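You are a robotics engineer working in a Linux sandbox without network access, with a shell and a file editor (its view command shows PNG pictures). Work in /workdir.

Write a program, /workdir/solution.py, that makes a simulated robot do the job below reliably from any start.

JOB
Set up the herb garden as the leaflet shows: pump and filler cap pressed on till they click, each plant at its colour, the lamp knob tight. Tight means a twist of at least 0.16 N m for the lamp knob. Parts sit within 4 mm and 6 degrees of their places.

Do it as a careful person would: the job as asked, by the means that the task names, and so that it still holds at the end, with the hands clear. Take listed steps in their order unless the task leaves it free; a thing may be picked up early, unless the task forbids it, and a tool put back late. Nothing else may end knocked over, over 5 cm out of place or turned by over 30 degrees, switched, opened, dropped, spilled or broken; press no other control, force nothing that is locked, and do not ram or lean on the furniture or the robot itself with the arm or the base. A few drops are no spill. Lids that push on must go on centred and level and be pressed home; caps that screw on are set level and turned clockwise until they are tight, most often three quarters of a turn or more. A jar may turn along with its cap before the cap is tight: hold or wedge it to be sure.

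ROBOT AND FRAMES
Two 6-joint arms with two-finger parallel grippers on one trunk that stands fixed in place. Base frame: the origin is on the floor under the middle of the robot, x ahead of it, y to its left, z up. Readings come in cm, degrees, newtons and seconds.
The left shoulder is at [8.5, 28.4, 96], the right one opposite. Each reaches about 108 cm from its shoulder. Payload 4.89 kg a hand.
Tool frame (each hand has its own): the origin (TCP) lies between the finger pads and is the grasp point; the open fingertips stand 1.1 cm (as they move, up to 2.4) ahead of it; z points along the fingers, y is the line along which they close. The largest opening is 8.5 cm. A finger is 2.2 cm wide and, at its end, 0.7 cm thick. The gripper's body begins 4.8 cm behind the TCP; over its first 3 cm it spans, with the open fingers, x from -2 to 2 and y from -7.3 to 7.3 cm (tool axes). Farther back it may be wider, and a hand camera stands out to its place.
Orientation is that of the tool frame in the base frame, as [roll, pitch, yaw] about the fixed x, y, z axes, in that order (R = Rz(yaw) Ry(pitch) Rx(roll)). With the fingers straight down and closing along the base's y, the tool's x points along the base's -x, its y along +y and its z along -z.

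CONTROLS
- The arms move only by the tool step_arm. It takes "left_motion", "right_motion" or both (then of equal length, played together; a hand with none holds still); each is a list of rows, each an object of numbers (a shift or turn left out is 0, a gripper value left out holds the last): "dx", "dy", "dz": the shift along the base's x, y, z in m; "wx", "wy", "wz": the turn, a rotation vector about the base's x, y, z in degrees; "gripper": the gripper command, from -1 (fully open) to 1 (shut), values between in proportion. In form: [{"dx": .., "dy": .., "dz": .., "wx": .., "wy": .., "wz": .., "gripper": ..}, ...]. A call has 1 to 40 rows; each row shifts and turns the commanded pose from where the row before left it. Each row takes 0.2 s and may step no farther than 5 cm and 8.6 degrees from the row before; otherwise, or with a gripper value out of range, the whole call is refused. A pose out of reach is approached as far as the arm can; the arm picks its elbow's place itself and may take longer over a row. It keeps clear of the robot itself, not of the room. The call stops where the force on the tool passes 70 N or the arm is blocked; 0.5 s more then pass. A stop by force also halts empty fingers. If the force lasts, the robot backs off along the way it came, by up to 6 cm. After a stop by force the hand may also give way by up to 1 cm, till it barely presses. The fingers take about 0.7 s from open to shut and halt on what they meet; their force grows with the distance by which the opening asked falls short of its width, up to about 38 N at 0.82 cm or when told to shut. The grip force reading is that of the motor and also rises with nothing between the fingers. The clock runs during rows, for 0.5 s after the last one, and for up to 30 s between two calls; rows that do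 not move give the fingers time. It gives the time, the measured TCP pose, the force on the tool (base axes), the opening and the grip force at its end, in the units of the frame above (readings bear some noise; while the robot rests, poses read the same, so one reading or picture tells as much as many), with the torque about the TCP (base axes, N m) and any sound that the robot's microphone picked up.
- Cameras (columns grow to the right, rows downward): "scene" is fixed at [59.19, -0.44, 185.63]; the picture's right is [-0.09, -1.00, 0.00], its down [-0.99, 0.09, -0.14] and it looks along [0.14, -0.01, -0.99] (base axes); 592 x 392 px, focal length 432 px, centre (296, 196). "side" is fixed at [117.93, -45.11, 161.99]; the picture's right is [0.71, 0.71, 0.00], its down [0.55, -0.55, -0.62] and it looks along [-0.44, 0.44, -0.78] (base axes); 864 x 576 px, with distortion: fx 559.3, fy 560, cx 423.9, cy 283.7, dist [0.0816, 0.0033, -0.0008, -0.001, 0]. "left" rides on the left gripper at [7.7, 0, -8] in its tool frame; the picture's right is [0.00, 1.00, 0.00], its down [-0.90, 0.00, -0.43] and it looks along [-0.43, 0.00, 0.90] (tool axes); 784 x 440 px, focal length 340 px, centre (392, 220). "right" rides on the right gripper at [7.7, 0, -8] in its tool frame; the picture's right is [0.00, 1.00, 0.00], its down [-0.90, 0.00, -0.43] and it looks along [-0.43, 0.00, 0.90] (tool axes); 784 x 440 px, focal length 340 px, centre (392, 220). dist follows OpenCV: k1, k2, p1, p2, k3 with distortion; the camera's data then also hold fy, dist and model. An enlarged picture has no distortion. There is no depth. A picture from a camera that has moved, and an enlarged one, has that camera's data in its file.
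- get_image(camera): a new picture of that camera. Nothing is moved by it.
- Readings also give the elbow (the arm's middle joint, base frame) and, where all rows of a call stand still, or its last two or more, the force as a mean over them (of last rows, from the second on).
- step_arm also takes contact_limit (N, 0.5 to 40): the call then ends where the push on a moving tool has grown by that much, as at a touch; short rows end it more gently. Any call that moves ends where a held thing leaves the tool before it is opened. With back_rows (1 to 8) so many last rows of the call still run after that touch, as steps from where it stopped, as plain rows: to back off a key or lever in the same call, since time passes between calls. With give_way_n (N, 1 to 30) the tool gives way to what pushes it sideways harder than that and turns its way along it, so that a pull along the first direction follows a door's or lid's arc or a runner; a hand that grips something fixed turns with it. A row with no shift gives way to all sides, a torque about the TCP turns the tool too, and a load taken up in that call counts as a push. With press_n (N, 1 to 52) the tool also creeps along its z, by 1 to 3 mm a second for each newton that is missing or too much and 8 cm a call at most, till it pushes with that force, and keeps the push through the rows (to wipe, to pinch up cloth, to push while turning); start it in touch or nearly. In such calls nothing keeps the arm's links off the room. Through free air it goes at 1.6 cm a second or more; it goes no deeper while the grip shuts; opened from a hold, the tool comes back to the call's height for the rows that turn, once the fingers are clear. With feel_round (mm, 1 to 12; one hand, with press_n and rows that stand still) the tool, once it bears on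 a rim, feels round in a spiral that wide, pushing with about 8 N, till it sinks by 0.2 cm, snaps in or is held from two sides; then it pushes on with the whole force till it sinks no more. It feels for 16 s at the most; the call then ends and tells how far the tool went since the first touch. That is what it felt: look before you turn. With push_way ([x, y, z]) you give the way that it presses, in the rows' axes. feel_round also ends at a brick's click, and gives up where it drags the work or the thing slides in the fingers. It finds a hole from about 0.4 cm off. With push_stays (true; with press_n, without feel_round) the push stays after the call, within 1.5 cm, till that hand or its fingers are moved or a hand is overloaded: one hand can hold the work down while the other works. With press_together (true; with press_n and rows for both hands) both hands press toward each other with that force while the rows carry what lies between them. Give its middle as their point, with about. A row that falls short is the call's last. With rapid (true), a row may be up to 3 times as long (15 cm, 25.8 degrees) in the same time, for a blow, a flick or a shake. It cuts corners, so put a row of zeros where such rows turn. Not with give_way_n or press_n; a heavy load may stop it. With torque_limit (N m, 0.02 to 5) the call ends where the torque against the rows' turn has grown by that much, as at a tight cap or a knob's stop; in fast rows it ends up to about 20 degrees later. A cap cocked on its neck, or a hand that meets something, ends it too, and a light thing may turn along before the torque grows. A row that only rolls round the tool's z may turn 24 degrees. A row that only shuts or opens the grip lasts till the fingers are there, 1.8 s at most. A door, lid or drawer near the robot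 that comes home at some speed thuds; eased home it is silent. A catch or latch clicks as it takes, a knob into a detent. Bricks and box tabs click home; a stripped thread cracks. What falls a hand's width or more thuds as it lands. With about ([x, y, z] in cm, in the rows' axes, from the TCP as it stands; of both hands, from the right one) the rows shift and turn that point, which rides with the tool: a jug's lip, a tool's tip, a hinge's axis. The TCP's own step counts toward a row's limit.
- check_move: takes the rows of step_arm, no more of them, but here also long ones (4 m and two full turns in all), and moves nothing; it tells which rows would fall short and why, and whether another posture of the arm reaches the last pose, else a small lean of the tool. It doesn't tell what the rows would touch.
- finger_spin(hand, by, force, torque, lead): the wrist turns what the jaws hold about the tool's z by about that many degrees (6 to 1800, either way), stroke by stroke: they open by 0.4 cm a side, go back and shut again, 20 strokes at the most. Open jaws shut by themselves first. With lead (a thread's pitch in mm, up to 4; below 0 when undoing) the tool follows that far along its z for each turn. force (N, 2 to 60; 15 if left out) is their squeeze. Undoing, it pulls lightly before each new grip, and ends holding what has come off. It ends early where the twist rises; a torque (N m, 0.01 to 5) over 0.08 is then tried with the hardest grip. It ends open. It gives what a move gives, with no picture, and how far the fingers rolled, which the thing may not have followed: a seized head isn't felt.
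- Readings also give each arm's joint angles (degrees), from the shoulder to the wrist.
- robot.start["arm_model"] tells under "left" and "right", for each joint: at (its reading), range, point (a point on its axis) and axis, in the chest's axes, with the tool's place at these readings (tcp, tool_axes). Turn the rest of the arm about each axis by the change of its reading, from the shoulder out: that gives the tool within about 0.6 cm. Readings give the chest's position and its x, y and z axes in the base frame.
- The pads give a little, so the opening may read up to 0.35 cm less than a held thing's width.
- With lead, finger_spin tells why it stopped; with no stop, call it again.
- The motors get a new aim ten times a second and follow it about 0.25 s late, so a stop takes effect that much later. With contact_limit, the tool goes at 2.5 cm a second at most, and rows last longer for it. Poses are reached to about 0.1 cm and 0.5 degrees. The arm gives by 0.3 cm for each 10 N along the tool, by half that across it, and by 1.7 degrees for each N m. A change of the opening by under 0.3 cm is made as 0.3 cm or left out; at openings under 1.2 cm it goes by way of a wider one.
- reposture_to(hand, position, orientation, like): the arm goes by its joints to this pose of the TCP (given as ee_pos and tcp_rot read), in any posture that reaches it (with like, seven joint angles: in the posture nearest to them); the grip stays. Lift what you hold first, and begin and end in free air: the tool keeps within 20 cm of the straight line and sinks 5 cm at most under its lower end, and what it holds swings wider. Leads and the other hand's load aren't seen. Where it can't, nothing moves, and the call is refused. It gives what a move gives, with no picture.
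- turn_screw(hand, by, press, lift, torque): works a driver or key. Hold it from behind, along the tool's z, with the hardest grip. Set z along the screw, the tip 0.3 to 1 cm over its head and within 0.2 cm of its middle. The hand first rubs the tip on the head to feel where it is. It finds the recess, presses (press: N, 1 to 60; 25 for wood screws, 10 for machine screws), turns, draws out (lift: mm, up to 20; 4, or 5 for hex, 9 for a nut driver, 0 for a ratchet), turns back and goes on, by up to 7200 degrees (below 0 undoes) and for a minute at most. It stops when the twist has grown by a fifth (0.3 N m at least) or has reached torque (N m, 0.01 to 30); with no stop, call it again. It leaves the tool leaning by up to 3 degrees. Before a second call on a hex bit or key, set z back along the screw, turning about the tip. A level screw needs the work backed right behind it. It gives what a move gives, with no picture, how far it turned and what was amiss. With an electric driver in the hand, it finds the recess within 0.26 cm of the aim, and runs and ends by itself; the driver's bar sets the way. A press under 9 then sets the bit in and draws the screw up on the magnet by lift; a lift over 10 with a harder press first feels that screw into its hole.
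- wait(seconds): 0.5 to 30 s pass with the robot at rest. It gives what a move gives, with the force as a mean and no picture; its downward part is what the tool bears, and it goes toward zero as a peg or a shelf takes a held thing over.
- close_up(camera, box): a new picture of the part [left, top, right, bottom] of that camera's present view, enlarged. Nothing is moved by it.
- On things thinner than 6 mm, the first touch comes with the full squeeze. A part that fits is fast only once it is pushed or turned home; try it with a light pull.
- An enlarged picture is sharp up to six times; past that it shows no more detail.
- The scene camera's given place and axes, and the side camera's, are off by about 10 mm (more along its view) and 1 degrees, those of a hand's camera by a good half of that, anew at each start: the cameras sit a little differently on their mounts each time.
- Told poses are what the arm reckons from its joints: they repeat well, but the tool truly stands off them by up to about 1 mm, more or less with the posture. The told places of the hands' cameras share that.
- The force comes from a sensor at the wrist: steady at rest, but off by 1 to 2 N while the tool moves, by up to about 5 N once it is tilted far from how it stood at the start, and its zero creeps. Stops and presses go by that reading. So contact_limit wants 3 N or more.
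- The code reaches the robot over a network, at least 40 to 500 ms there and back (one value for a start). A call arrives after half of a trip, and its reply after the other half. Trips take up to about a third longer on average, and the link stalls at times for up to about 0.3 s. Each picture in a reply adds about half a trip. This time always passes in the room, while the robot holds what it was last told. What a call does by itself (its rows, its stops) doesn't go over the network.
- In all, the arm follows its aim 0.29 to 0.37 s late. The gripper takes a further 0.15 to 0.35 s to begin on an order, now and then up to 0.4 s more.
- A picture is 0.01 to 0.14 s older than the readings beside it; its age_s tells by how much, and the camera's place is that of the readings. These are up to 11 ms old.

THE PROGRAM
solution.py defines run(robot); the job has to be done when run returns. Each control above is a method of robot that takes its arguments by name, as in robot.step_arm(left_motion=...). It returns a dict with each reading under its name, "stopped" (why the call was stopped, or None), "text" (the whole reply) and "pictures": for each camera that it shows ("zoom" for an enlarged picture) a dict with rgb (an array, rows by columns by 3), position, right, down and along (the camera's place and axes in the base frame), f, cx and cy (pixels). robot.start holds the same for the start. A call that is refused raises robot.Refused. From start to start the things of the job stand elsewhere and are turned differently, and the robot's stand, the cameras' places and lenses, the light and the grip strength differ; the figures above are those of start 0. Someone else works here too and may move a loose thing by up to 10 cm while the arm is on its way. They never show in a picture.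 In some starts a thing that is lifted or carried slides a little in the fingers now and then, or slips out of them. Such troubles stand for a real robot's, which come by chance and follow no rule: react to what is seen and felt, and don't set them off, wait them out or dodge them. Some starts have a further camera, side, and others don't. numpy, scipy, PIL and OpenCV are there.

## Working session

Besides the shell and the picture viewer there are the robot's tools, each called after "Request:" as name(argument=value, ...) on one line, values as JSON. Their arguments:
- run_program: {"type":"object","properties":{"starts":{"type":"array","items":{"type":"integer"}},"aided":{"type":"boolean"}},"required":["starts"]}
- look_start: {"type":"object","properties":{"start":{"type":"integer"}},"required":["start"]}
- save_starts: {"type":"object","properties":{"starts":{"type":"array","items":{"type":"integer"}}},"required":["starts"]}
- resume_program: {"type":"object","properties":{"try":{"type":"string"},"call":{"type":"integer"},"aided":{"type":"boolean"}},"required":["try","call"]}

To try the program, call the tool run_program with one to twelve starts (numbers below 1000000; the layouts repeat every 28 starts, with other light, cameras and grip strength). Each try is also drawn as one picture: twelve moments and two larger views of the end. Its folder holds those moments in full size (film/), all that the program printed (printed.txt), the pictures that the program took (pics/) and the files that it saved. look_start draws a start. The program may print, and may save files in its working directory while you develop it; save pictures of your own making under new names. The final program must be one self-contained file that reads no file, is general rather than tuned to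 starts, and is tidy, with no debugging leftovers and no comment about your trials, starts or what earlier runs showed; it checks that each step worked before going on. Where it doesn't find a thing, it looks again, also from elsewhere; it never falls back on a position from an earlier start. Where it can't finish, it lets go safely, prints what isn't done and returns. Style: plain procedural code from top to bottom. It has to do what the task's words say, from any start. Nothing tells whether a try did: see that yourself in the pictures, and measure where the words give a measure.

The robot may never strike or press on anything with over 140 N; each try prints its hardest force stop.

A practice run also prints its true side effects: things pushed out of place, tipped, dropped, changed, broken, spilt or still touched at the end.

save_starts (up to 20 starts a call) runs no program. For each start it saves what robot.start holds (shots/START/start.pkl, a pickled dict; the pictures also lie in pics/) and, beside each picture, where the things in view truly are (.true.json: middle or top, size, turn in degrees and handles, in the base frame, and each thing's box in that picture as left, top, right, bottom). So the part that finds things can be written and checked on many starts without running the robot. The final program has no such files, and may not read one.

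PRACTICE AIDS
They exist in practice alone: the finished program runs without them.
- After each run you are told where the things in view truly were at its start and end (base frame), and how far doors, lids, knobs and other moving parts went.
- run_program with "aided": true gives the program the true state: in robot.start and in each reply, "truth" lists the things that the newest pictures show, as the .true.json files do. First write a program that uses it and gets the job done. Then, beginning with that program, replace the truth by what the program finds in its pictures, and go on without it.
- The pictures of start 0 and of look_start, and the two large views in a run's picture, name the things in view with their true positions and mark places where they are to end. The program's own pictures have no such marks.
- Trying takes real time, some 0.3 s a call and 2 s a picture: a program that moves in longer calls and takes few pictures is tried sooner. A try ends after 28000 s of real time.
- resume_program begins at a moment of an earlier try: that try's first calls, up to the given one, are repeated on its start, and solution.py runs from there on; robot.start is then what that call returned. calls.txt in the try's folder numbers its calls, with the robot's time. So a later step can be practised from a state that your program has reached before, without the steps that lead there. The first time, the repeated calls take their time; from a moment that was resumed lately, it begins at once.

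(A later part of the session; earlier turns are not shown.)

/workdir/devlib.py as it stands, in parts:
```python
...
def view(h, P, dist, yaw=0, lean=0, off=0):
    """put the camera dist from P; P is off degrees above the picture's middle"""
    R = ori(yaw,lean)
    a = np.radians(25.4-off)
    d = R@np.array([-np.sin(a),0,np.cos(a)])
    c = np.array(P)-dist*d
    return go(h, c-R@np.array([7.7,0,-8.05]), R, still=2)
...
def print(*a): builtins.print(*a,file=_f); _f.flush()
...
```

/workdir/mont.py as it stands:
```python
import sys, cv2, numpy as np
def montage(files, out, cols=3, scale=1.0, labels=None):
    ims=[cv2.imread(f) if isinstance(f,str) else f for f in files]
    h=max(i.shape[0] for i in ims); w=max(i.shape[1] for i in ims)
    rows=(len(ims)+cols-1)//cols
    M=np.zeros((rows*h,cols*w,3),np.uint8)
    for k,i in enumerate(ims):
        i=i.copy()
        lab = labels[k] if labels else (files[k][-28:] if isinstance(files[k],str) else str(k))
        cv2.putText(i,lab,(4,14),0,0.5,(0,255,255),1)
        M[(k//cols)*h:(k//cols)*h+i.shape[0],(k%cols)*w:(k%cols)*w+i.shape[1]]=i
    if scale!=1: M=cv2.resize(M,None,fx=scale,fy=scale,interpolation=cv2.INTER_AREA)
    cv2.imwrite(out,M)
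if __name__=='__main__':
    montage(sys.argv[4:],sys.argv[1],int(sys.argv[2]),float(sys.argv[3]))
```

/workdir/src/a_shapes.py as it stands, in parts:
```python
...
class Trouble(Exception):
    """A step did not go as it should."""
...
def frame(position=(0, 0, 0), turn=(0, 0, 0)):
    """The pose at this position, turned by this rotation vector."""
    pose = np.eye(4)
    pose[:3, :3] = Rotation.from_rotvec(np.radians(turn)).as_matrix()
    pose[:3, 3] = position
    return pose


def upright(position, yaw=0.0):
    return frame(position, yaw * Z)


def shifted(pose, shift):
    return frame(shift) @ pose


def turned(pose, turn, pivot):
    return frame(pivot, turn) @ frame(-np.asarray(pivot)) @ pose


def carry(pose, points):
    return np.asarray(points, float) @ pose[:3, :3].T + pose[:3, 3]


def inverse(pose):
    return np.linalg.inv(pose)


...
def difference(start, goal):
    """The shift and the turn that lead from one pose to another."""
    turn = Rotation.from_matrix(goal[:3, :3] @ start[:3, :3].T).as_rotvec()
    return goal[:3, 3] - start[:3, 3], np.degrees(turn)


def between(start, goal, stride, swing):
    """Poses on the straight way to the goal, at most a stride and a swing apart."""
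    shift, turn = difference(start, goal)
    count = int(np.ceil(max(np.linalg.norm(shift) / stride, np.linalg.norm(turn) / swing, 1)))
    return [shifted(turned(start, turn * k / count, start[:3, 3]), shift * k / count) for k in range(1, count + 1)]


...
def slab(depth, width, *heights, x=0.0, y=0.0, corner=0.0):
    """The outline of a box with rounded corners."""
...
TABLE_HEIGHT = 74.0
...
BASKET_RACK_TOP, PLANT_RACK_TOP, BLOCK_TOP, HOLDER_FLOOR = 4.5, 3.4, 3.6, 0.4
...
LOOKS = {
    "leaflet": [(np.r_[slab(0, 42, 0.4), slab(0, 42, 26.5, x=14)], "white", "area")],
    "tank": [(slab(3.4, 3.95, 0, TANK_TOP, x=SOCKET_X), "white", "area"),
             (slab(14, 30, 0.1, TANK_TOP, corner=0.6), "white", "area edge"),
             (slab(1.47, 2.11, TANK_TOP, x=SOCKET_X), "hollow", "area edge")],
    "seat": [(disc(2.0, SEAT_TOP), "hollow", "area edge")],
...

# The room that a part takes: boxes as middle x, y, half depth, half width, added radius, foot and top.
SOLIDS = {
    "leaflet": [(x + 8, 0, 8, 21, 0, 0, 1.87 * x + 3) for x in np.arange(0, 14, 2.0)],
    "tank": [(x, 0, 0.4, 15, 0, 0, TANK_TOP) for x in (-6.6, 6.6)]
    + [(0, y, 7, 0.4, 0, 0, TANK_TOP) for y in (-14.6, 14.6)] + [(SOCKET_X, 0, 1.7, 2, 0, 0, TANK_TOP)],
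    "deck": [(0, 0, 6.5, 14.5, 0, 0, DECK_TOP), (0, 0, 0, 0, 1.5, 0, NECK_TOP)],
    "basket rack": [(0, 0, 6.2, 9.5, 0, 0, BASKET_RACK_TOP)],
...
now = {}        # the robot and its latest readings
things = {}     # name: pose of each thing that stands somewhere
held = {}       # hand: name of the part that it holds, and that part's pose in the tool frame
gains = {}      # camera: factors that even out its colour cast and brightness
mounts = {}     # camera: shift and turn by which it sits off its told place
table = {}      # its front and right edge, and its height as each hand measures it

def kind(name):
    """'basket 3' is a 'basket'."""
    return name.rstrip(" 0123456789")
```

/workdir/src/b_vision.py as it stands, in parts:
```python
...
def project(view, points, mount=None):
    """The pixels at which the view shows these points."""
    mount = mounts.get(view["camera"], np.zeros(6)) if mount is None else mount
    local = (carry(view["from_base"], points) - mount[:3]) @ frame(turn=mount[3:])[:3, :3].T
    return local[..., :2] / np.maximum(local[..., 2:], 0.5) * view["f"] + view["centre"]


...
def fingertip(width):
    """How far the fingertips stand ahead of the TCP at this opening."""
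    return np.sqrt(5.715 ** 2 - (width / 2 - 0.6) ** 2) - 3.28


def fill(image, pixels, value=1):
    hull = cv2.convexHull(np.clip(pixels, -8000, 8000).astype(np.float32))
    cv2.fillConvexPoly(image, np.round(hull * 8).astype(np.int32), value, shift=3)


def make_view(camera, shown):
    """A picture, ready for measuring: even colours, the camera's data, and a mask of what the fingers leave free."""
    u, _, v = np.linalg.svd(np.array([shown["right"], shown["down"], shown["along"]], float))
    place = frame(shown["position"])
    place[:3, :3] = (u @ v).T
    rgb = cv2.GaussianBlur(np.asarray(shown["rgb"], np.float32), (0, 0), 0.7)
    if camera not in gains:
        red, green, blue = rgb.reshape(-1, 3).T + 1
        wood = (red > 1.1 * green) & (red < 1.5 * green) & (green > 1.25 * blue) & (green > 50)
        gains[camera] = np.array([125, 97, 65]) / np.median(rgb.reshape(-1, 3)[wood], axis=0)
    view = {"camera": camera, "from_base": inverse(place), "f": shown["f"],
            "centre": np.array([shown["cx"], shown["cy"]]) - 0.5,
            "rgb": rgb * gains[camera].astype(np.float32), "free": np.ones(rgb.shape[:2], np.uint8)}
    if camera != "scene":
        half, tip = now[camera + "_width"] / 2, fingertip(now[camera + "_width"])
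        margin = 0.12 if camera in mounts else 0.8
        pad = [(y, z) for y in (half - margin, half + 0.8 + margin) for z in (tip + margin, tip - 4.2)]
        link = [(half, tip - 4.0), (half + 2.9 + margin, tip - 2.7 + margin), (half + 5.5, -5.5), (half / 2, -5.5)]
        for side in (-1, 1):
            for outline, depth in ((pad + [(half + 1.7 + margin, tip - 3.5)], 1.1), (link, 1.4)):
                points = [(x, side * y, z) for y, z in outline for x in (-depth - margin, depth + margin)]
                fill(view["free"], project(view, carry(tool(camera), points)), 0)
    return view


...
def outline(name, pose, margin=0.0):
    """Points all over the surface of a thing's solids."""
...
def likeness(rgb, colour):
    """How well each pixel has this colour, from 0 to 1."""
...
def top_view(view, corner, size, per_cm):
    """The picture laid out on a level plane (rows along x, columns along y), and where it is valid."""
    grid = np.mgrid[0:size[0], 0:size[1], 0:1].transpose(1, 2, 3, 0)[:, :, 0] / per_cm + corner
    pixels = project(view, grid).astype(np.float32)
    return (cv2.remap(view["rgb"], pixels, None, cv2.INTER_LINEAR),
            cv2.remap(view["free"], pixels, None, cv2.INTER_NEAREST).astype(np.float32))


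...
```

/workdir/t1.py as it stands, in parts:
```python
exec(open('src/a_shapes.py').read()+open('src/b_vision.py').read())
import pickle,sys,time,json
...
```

View /workdir/v/a.png

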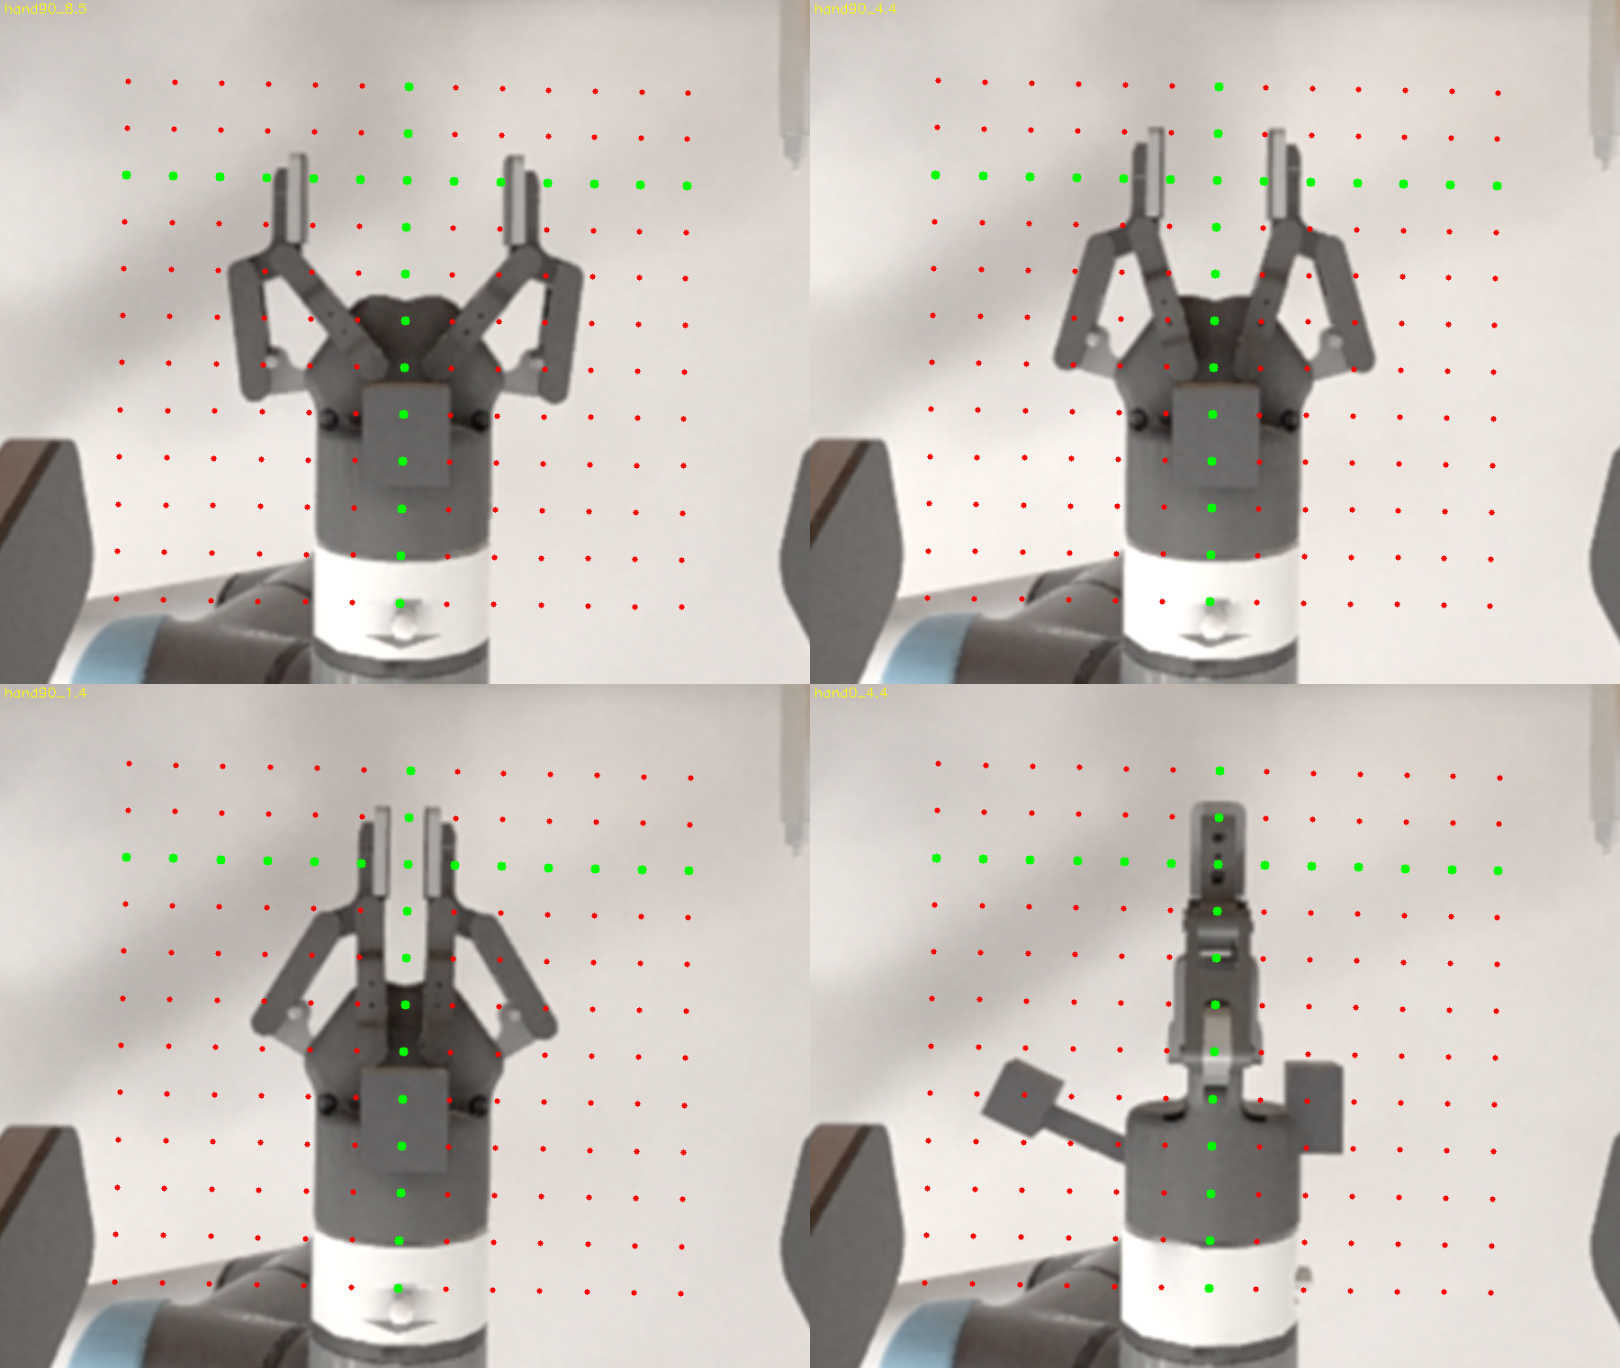

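```bash
cd /workdir && python3 - <<'EOF'
import re
a=open('src/a_shapes.py').read()
a=a.replace('''def between(start, goal, stride, swing):
    """Poses on the straight way to the goal, at most a stride and a swing apart."""
    shift, turn = difference(start, goal)
    count = int(np.ceil(max(np.linalg.norm(shift) / stride, np.linalg.norm(turn) / swing, 1)))
    return [shifted(turned(start, turn * k / count, start[:3, 3]), shift * k / count) for k in range(1, count + 1)]
''','''def distance(pose, other):
    return np.linalg.norm(pose[:3, 3] - other[:3, 3])
''')
a=a.replace('''np.r_[slab(0, 42, 0.4), slab(0, 42, 26.5, x=14)]''','''np.r_[slab(0, 42, 0.4), slab(0, 42, 28.5, x=14)]''')
a=a.replace('''
# The room that a part takes''','''LOOKS["full rack"] = LOOKS["basket rack"] + [(points + (x, y, HOLDER_FLOOR), colour, use)
                                             for x, y in RACK_HOLES for points, colour, use in LOOKS["basket"][1:]]

# The turn after which a thing looks the same again. Things that are not listed are round.
PERIODS = {"leaflet": 180, "tank": 180, "deck": 180, "basket rack": 180, "plant rack": 180, "block": 90, "post": 180,
           "lamp": 360}

# The room that a part takes''')
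a=a.replace('''held = {} ''','''stands_on = {}  # name: the thing that it stands on or in, unless that is the table
held = {} ''')
a=a.replace('''table = {}      # its front and right edge, and its height as each hand measures it''','''levels = {}     # hand: by how much it reads heights too high, judged by the table
table = {}      # its front, left and right edge''')
a=a.replace("1.87 * x + 3)","2 * x + 4)")
open('src/a_shapes.py','w').write(a)
b=open('src/b_vision.py').read()
b=b.replace('''place = frame(shown["position"])''','''place = frame(shown["position"] - levels.get(camera, 0) * Z)''')
old=b[b.index("        pad = [(y, z)"):b.index("    return view\n")]
new='''        pad = [(half, tip), (half + 0.7, tip), (half + 1.3, tip - 0.7), (half + 1.3, tip - 4), (half, tip - 4)]
        link = [(half + 0.2, tip - 3.9), (half + 3.2, tip - 4.5), (7, -6.5), (0.7, -6.5)]
        for side in (-1, 1):
            for shape, depth in ((pad, 1.1), (link, 1.5)):
                points = [(x, side * (y + dy), z + margin) for y, z in shape for dy in (-margin, margin)
                          for x in (-depth - margin, depth + margin)]
                fill(view["free"], project(view, carry(tool(camera), points)), 0)
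'''
b=b.replace(old,new)
open('src/b_vision.py','w').write(b)
EOF
cat > src/c_motion.py <<'EOF'
# ---------------------------------------------------------------- the arms

SIDES = {"left": 1, "right": -1}
UPPER_AND_FOREARM, ARM_OFFSET, WRIST_LINK, HAND_LENGTH = 81.6, 13.4, 10.0, 24.2
CAMERA, CAMERA_AIM = np.array([7.7, 0, -8]), np.array([-0.35, 0, 0.94])
WIDE_OPEN = 8.5


def command(control, **arguments):
    reply = getattr(now["robot"], control)(**arguments)
    now.update(reply)
    return reply


def tool(hand):
    pose = frame(now[hand + "_ee_pos"] - levels.get(hand, 0) * Z)
    pose[:3, :3] = Rotation.from_euler("xyz", now[hand + "_tcp_rot"], degrees=True).as_matrix()
    return pose


def pointing(position, yaw, lean):
    """A tool pose whose fingers point down, leaned toward the yaw's direction, with the camera behind them."""
    return upright(position, yaw) @ frame(turn=(180 - lean) * Y)


def heading(pose):
    """The yaw of a tool pose."""
    return np.degrees(np.arctan2(-pose[0, 1], pose[1, 1]))


def backed(pose, length):
    return pose @ frame(-length * Z)


def viewpoint(point, length, yaw, lean):
    """The tool pose from which the hand's camera sees the point from that far."""
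    pose = pointing((0, 0, 0), yaw, lean)
    return shifted(pose, point - carry(pose, CAMERA + length * CAMERA_AIM))


def between(start, goals, stride, swing):
    """Tool poses on straight lines through the goals, a stride and a swing apart at most. The wrist never winds up."""
    poses = [start]
    for goal in goals:
        first, yaw = poses[-1], heading(goal) - heading(poses[-1])
        shift, lean = difference(first, turned(goal, -yaw * Z, goal[:3, 3]))
        count = int(np.ceil(max(np.linalg.norm(shift) / stride, (abs(yaw) + np.linalg.norm(lean)) / swing, 1)))
        for share in np.arange(1, count + 1) / count:
            pose = turned(turned(first, share * lean, first[:3, 3]), share * yaw * Z, first[:3, 3])
            poses.append(shifted(pose, share * shift))
    return poses


def play(hand, rows, **options):
    """Play the rows, and give the last reply."""
    for first in range(0, len(rows), 40):
        reply = command("step_arm", **{hand + "_motion": rows[first:first + 40]}, **options)
        if hand in held and now[hand + "_width"] < held[hand]["width"] - 0.45 or "left the tool" in str(reply["stopped"]):
            raise Slipped("the part slipped out of the fingers")
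        if reply["stopped"]:
            break
    return reply


def move(hand, goals, stride=4.5, swing=8.0, rest=0, **options):
    """Go through the goals on straight lines, then rest for some rows."""
    poses = between(tool(hand), goals, stride, swing)
    steps = [difference(start, goal) for start, goal in zip(poses, poses[1:])]
    rows = [dict(zip(("dx", "dy", "dz", "wx", "wy", "wz"), np.r_[shift / 100, turn].tolist())) for shift, turn in steps]
    return play(hand, rows + [{}] * rest, **options)


def set_opening(hand, opening):
    command("step_arm", **{hand + "_motion": [{"gripper": float(np.clip(1 - 2 * opening / WIDE_OPEN, -1, 1))}]})


def arm_base(hand):
    return np.add(now["chest position"], now["robot"].start["arm_model"][hand]["point"][0])


def slack(hand, pose):
    """By how much the arm could stretch farther in this pose, or its forearm move out over the table's side."""
    wrist = pose[:3, 3] - HAND_LENGTH * pose[:3, 2] - arm_base(hand)
    way = np.arctan2(wrist[1], wrist[0]) + SIDES[hand] * np.arcsin(ARM_OFFSET / max(np.hypot(*wrist[:2]), 20))
    across = np.array([-np.sin(way), np.cos(way), 0])
    link = np.cross(pose[:3, 2], across)
    forearm = wrist - WRIST_LINK * link / np.linalg.norm(link) - across * (wrist @ across)
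    room = SIDES[hand] * (table.get(hand, 100 * SIDES[hand]) - (arm_base(hand) + forearm)[1])
    return min(UPPER_AND_FOREARM - np.linalg.norm(forearm), room - 1.0, 140 - abs(heading(pose)))


def hand_balls(opening):
    """Balls that fill the hand at this opening: x, y, z in the tool frame, and the radius."""
    half, tip = opening / 2, fingertip(opening)
    one_side = [(x, half + 0.36, tip - 0.36, 0.36) for x in (-0.74, 0, 0.74)]
    one_side += [(x, half + 0.63, tip - z, 0.63) for x in (-0.5, 0.5) for z in (1.2, 2.1, 3.0, 3.9)]
    one_side += [(x, half + 1.1, tip - 4.6, 0.9) for x in (-0.7, 0.7)]
    one_side += [(0, half + 2.5, tip - 5.2, 1.0), (0, half / 2 + 4.5, tip / 2 - 6.4, 1.1), (0, 6.2, -7.8, 1.3),
                 (0, 1, -7, 2.1), (0, 2.5, -8.5, 2.1), (8.2, 1.1, -9.8, 1.8), (8.2, 3.3, -9.8, 1.8)]
    middle = [(-4.3, 0, -10.3, 2.3)] + [(0, 0, z, 4.2) for z in (-12, -16, -20, -24)]
    return np.r_[one_side, np.multiply(one_side, (1, -1, 1, 1)), middle]


def part_balls(name, pose):
    points = outline(name, pose)
    return np.c_[points, np.zeros(len(points))]


def clearance(poses, balls, names, floor=-np.inf):
    """For each pose, the least gap between the balls that ride with it and those of the things' solids that stand
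    above the floor. It is negative where the balls cut into the floor."""
    centres = np.array([carry(pose, balls[:, :3]) for pose in poses])
    gaps = np.full(centres.shape[:2], 50.0)
    for name in names:
        local = carry(inverse(things[name]), centres)
        for x, y, hx, hy, radius, foot, top in SOLIDS[kind(name)]:
            if carry(things[name], (x, y, top))[2] > floor + 0.15:
                beyond = np.maximum(np.abs(local - (x, y, (foot + top) / 2)) - (hx, hy, (top - foot) / 2), 0)
                aside = np.maximum(np.hypot(beyond[..., 0], beyond[..., 1]) - radius, 0)
                gaps = np.minimum(gaps, np.hypot(aside, beyond[..., 2]) - 0.01)
    above = (centres[..., 2] - balls[:, 3]).min(axis=1) - floor
    return np.where(above < 0, above, (gaps - balls[:, 3]).min(axis=1))


def raised(hand, pose, height):
    """The pose brought up to this height, and as much nearer to the arm's base as that needs."""
    pose = shifted(pose, max(height - pose[2, 3], 0) * Z)
    inward = (arm_base(hand) * (1, 0.6, 1) - pose[:3, 3]) * (1, 1, 0)
    for _ in range(20):
        if slack(hand, pose) < 0.3:
            pose = shifted(pose, inward / np.linalg.norm(inward))
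    return pose


def travel(hand, goal, rest=2):
    """Go to the goal by the lowest way over the things that leaves room for the hand and what it holds."""
    start, balls = tool(hand), hand_balls(now[hand + "_width"])
    if hand in held:
        balls = np.r_[balls, part_balls(held[hand]["name"], held[hand]["grip"])]
    ends = np.minimum(clearance([start, goal], balls, things) - 0.3, 1.0)
    margin = 1.5 if distance(start, goal) > 3 or abs(heading(goal) - heading(start)) > 20 else ends.min()
    for height in min(start[2, 3], goal[2, 3]) + np.arange(0, 40, 1.5):
        up, over = raised(hand, start, height), raised(hand, goal, height)
        legs = [(start, up, ends[0]), (up, over, margin), (over, goal, ends[1])]
        if all(clearance(between(first, [last], 1.2, 6), balls, things, TABLE_HEIGHT + min(need, 1) - 0.5).min() >= need
               for first, last, need in legs):
            stops = [last for first, last, _ in legs if not np.allclose(first, last)]
            reply = move(hand, stops, stride=3.5 if hand in held else 4.5, rest=rest)
            if reply["stopped"] or distance(tool(hand), goal) > 1.0:
                raise Trouble(f"the {hand} arm did not get where it was sent")
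            return
    raise Trouble(f"there is no free way for the {hand} arm")


def park(hand):
    """Take the hand out of the other one's way and out of the scene camera's view of the table."""
    travel(hand, pointing(arm_base(hand) * (1, 0.75, 1) + (37, 0, 8), 0, 0), rest=0)


EOF
cat > t4.py <<'EOF'
exec(open('t1.py').read().split("if __name__")[0])
ims=[]
for n in range(14):
    st=pickle.load(open(f'shots/{n}/start.pkl','rb')); gains.clear()
    v=make_view('scene',st['pictures']['scene'])
    rgb,valid=top_view(v,np.array([40,-90,74.]),(200,360),2)
    wood=(likeness(rgb,'wood')*valid>0.5).astype(np.uint8)
    wood=cv2.morphologyEx(wood,cv2.MORPH_OPEN,np.ones((5,5)))
    k,lab,stats,_=cv2.connectedComponentsWithStats(wood)
    big=lab==1+np.argmax(stats[1:,4])
    r,c=np.nonzero(big)
    rows=[np.nonzero(x)[0] for x in big if x.any()]; cols=[np.nonzero(x)[0] for x in big.T if x.any()]
    print(n,'right',np.percentile([x[0] for x in rows],[25,50])/2-90,'left',np.percentile([x[-1] for x in rows],[50,75])/2-90,'front',np.percentile([x[0] for x in cols],[25,50])/2+40, st['chest position'], st['right_ee_pos'],st['left_ee_pos'])
    im=np.clip(rgb[:,:,::-1],0,255).astype(np.uint8); im[big]=im[big]//2+np.array([0,100,0],np.uint8); ims.append(im)
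montage(ims,'v/a.png',4,1)
EOF
python3 t4.py
```

```text
0 right [-55. -55.] left [63.5 64. ] front [58.  58.5] [0.0, 0.01, 96.01] [53.99, -15.09, 100.14] [64.58, 39.03, 106.37]
1 right [-53.5 -53.5] left [66.5 66.5] front [60. 61.] [0.0, -0.02, 96.01] [54.02, -14.99, 108.6] [68.35, 33.93, 104.27]
2 right [-52.5 -52. ] left [66.  66.5] front [69.375 75.5  ] [0.01, 0.01, 96.01] [62.74, -20.22, 111.02] [60.52, 33.5, 102.87]
3 right [-56.  -55.5] left [65.5 66. ] front [62.  62.5] [-0.01, -0.0, 96.01] [58.18, -17.67, 103.91] [62.07, 34.33, 104.49]
4 right [-54.5 -54. ] left [62.  62.5] front [60.5 61. ] [0.01, 0.0, 95.99] [69.91, -21.05, 100.4] [55.31, 24.25, 108.03]
5 right [-57. -57.] left [63. 63.] front [60.5 73. ] [-0.02, 0.0, 96.0] [54.19, -14.28, 110.76] [53.93, 27.39, 102.77]
6 right [-58. -58.] left [57.5 61.5] front [61.5 62. ] [-0.01, -0.0, 96.01] [61.97, -18.48, 101.51] [69.82, 29.76, 103.22]
7 right [-57.  -56.5] left [63.5 63.5] front [59.  59.5] [0.0, 0.0, 96.0] [53.06, -18.2, 105.13] [53.17, 30.46, 109.95]
8 right [-57.5 -57.5] left [60. 60.] front [65.  74.5] [-0.0, -0.01, 96.0] [61.29, -26.68, 108.42] [54.15, 26.05, 102.21]
9 right [-56. -56.] left [64.5 64.5] front [60.5  61.25] [-0.0, -0.01, 96.0] [53.6, -16.34, 106.23] [67.36, 38.34, 108.53]
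10 right [-57.  -56.5] left [63. 63.] front [58. 58.] [-0.01, -0.02, 96.0] [59.19, -16.51, 103.89] [57.92, 33.4, 108.38]
11 right [-54.5 -54. ] left [64.5 64.5] front [58.5 59.5] [0.0, 0.0, 96.01] [52.84, -18.62, 105.78] [53.43, 33.28, 101.02]
12 right [-57.5 -57.5] left [61.5 61.5] front [58. 58.] [0.0, 0.01, 95.99] [65.22, -14.61, 103.03] [58.28, 39.18, 109.93]
13 right [-57. -57.] left [63. 63.] front [61.5 67. ] [-0.01, 0.01, 96.0] [62.08, -24.98, 105.31] [59.1, 29.89, 109.05]
```

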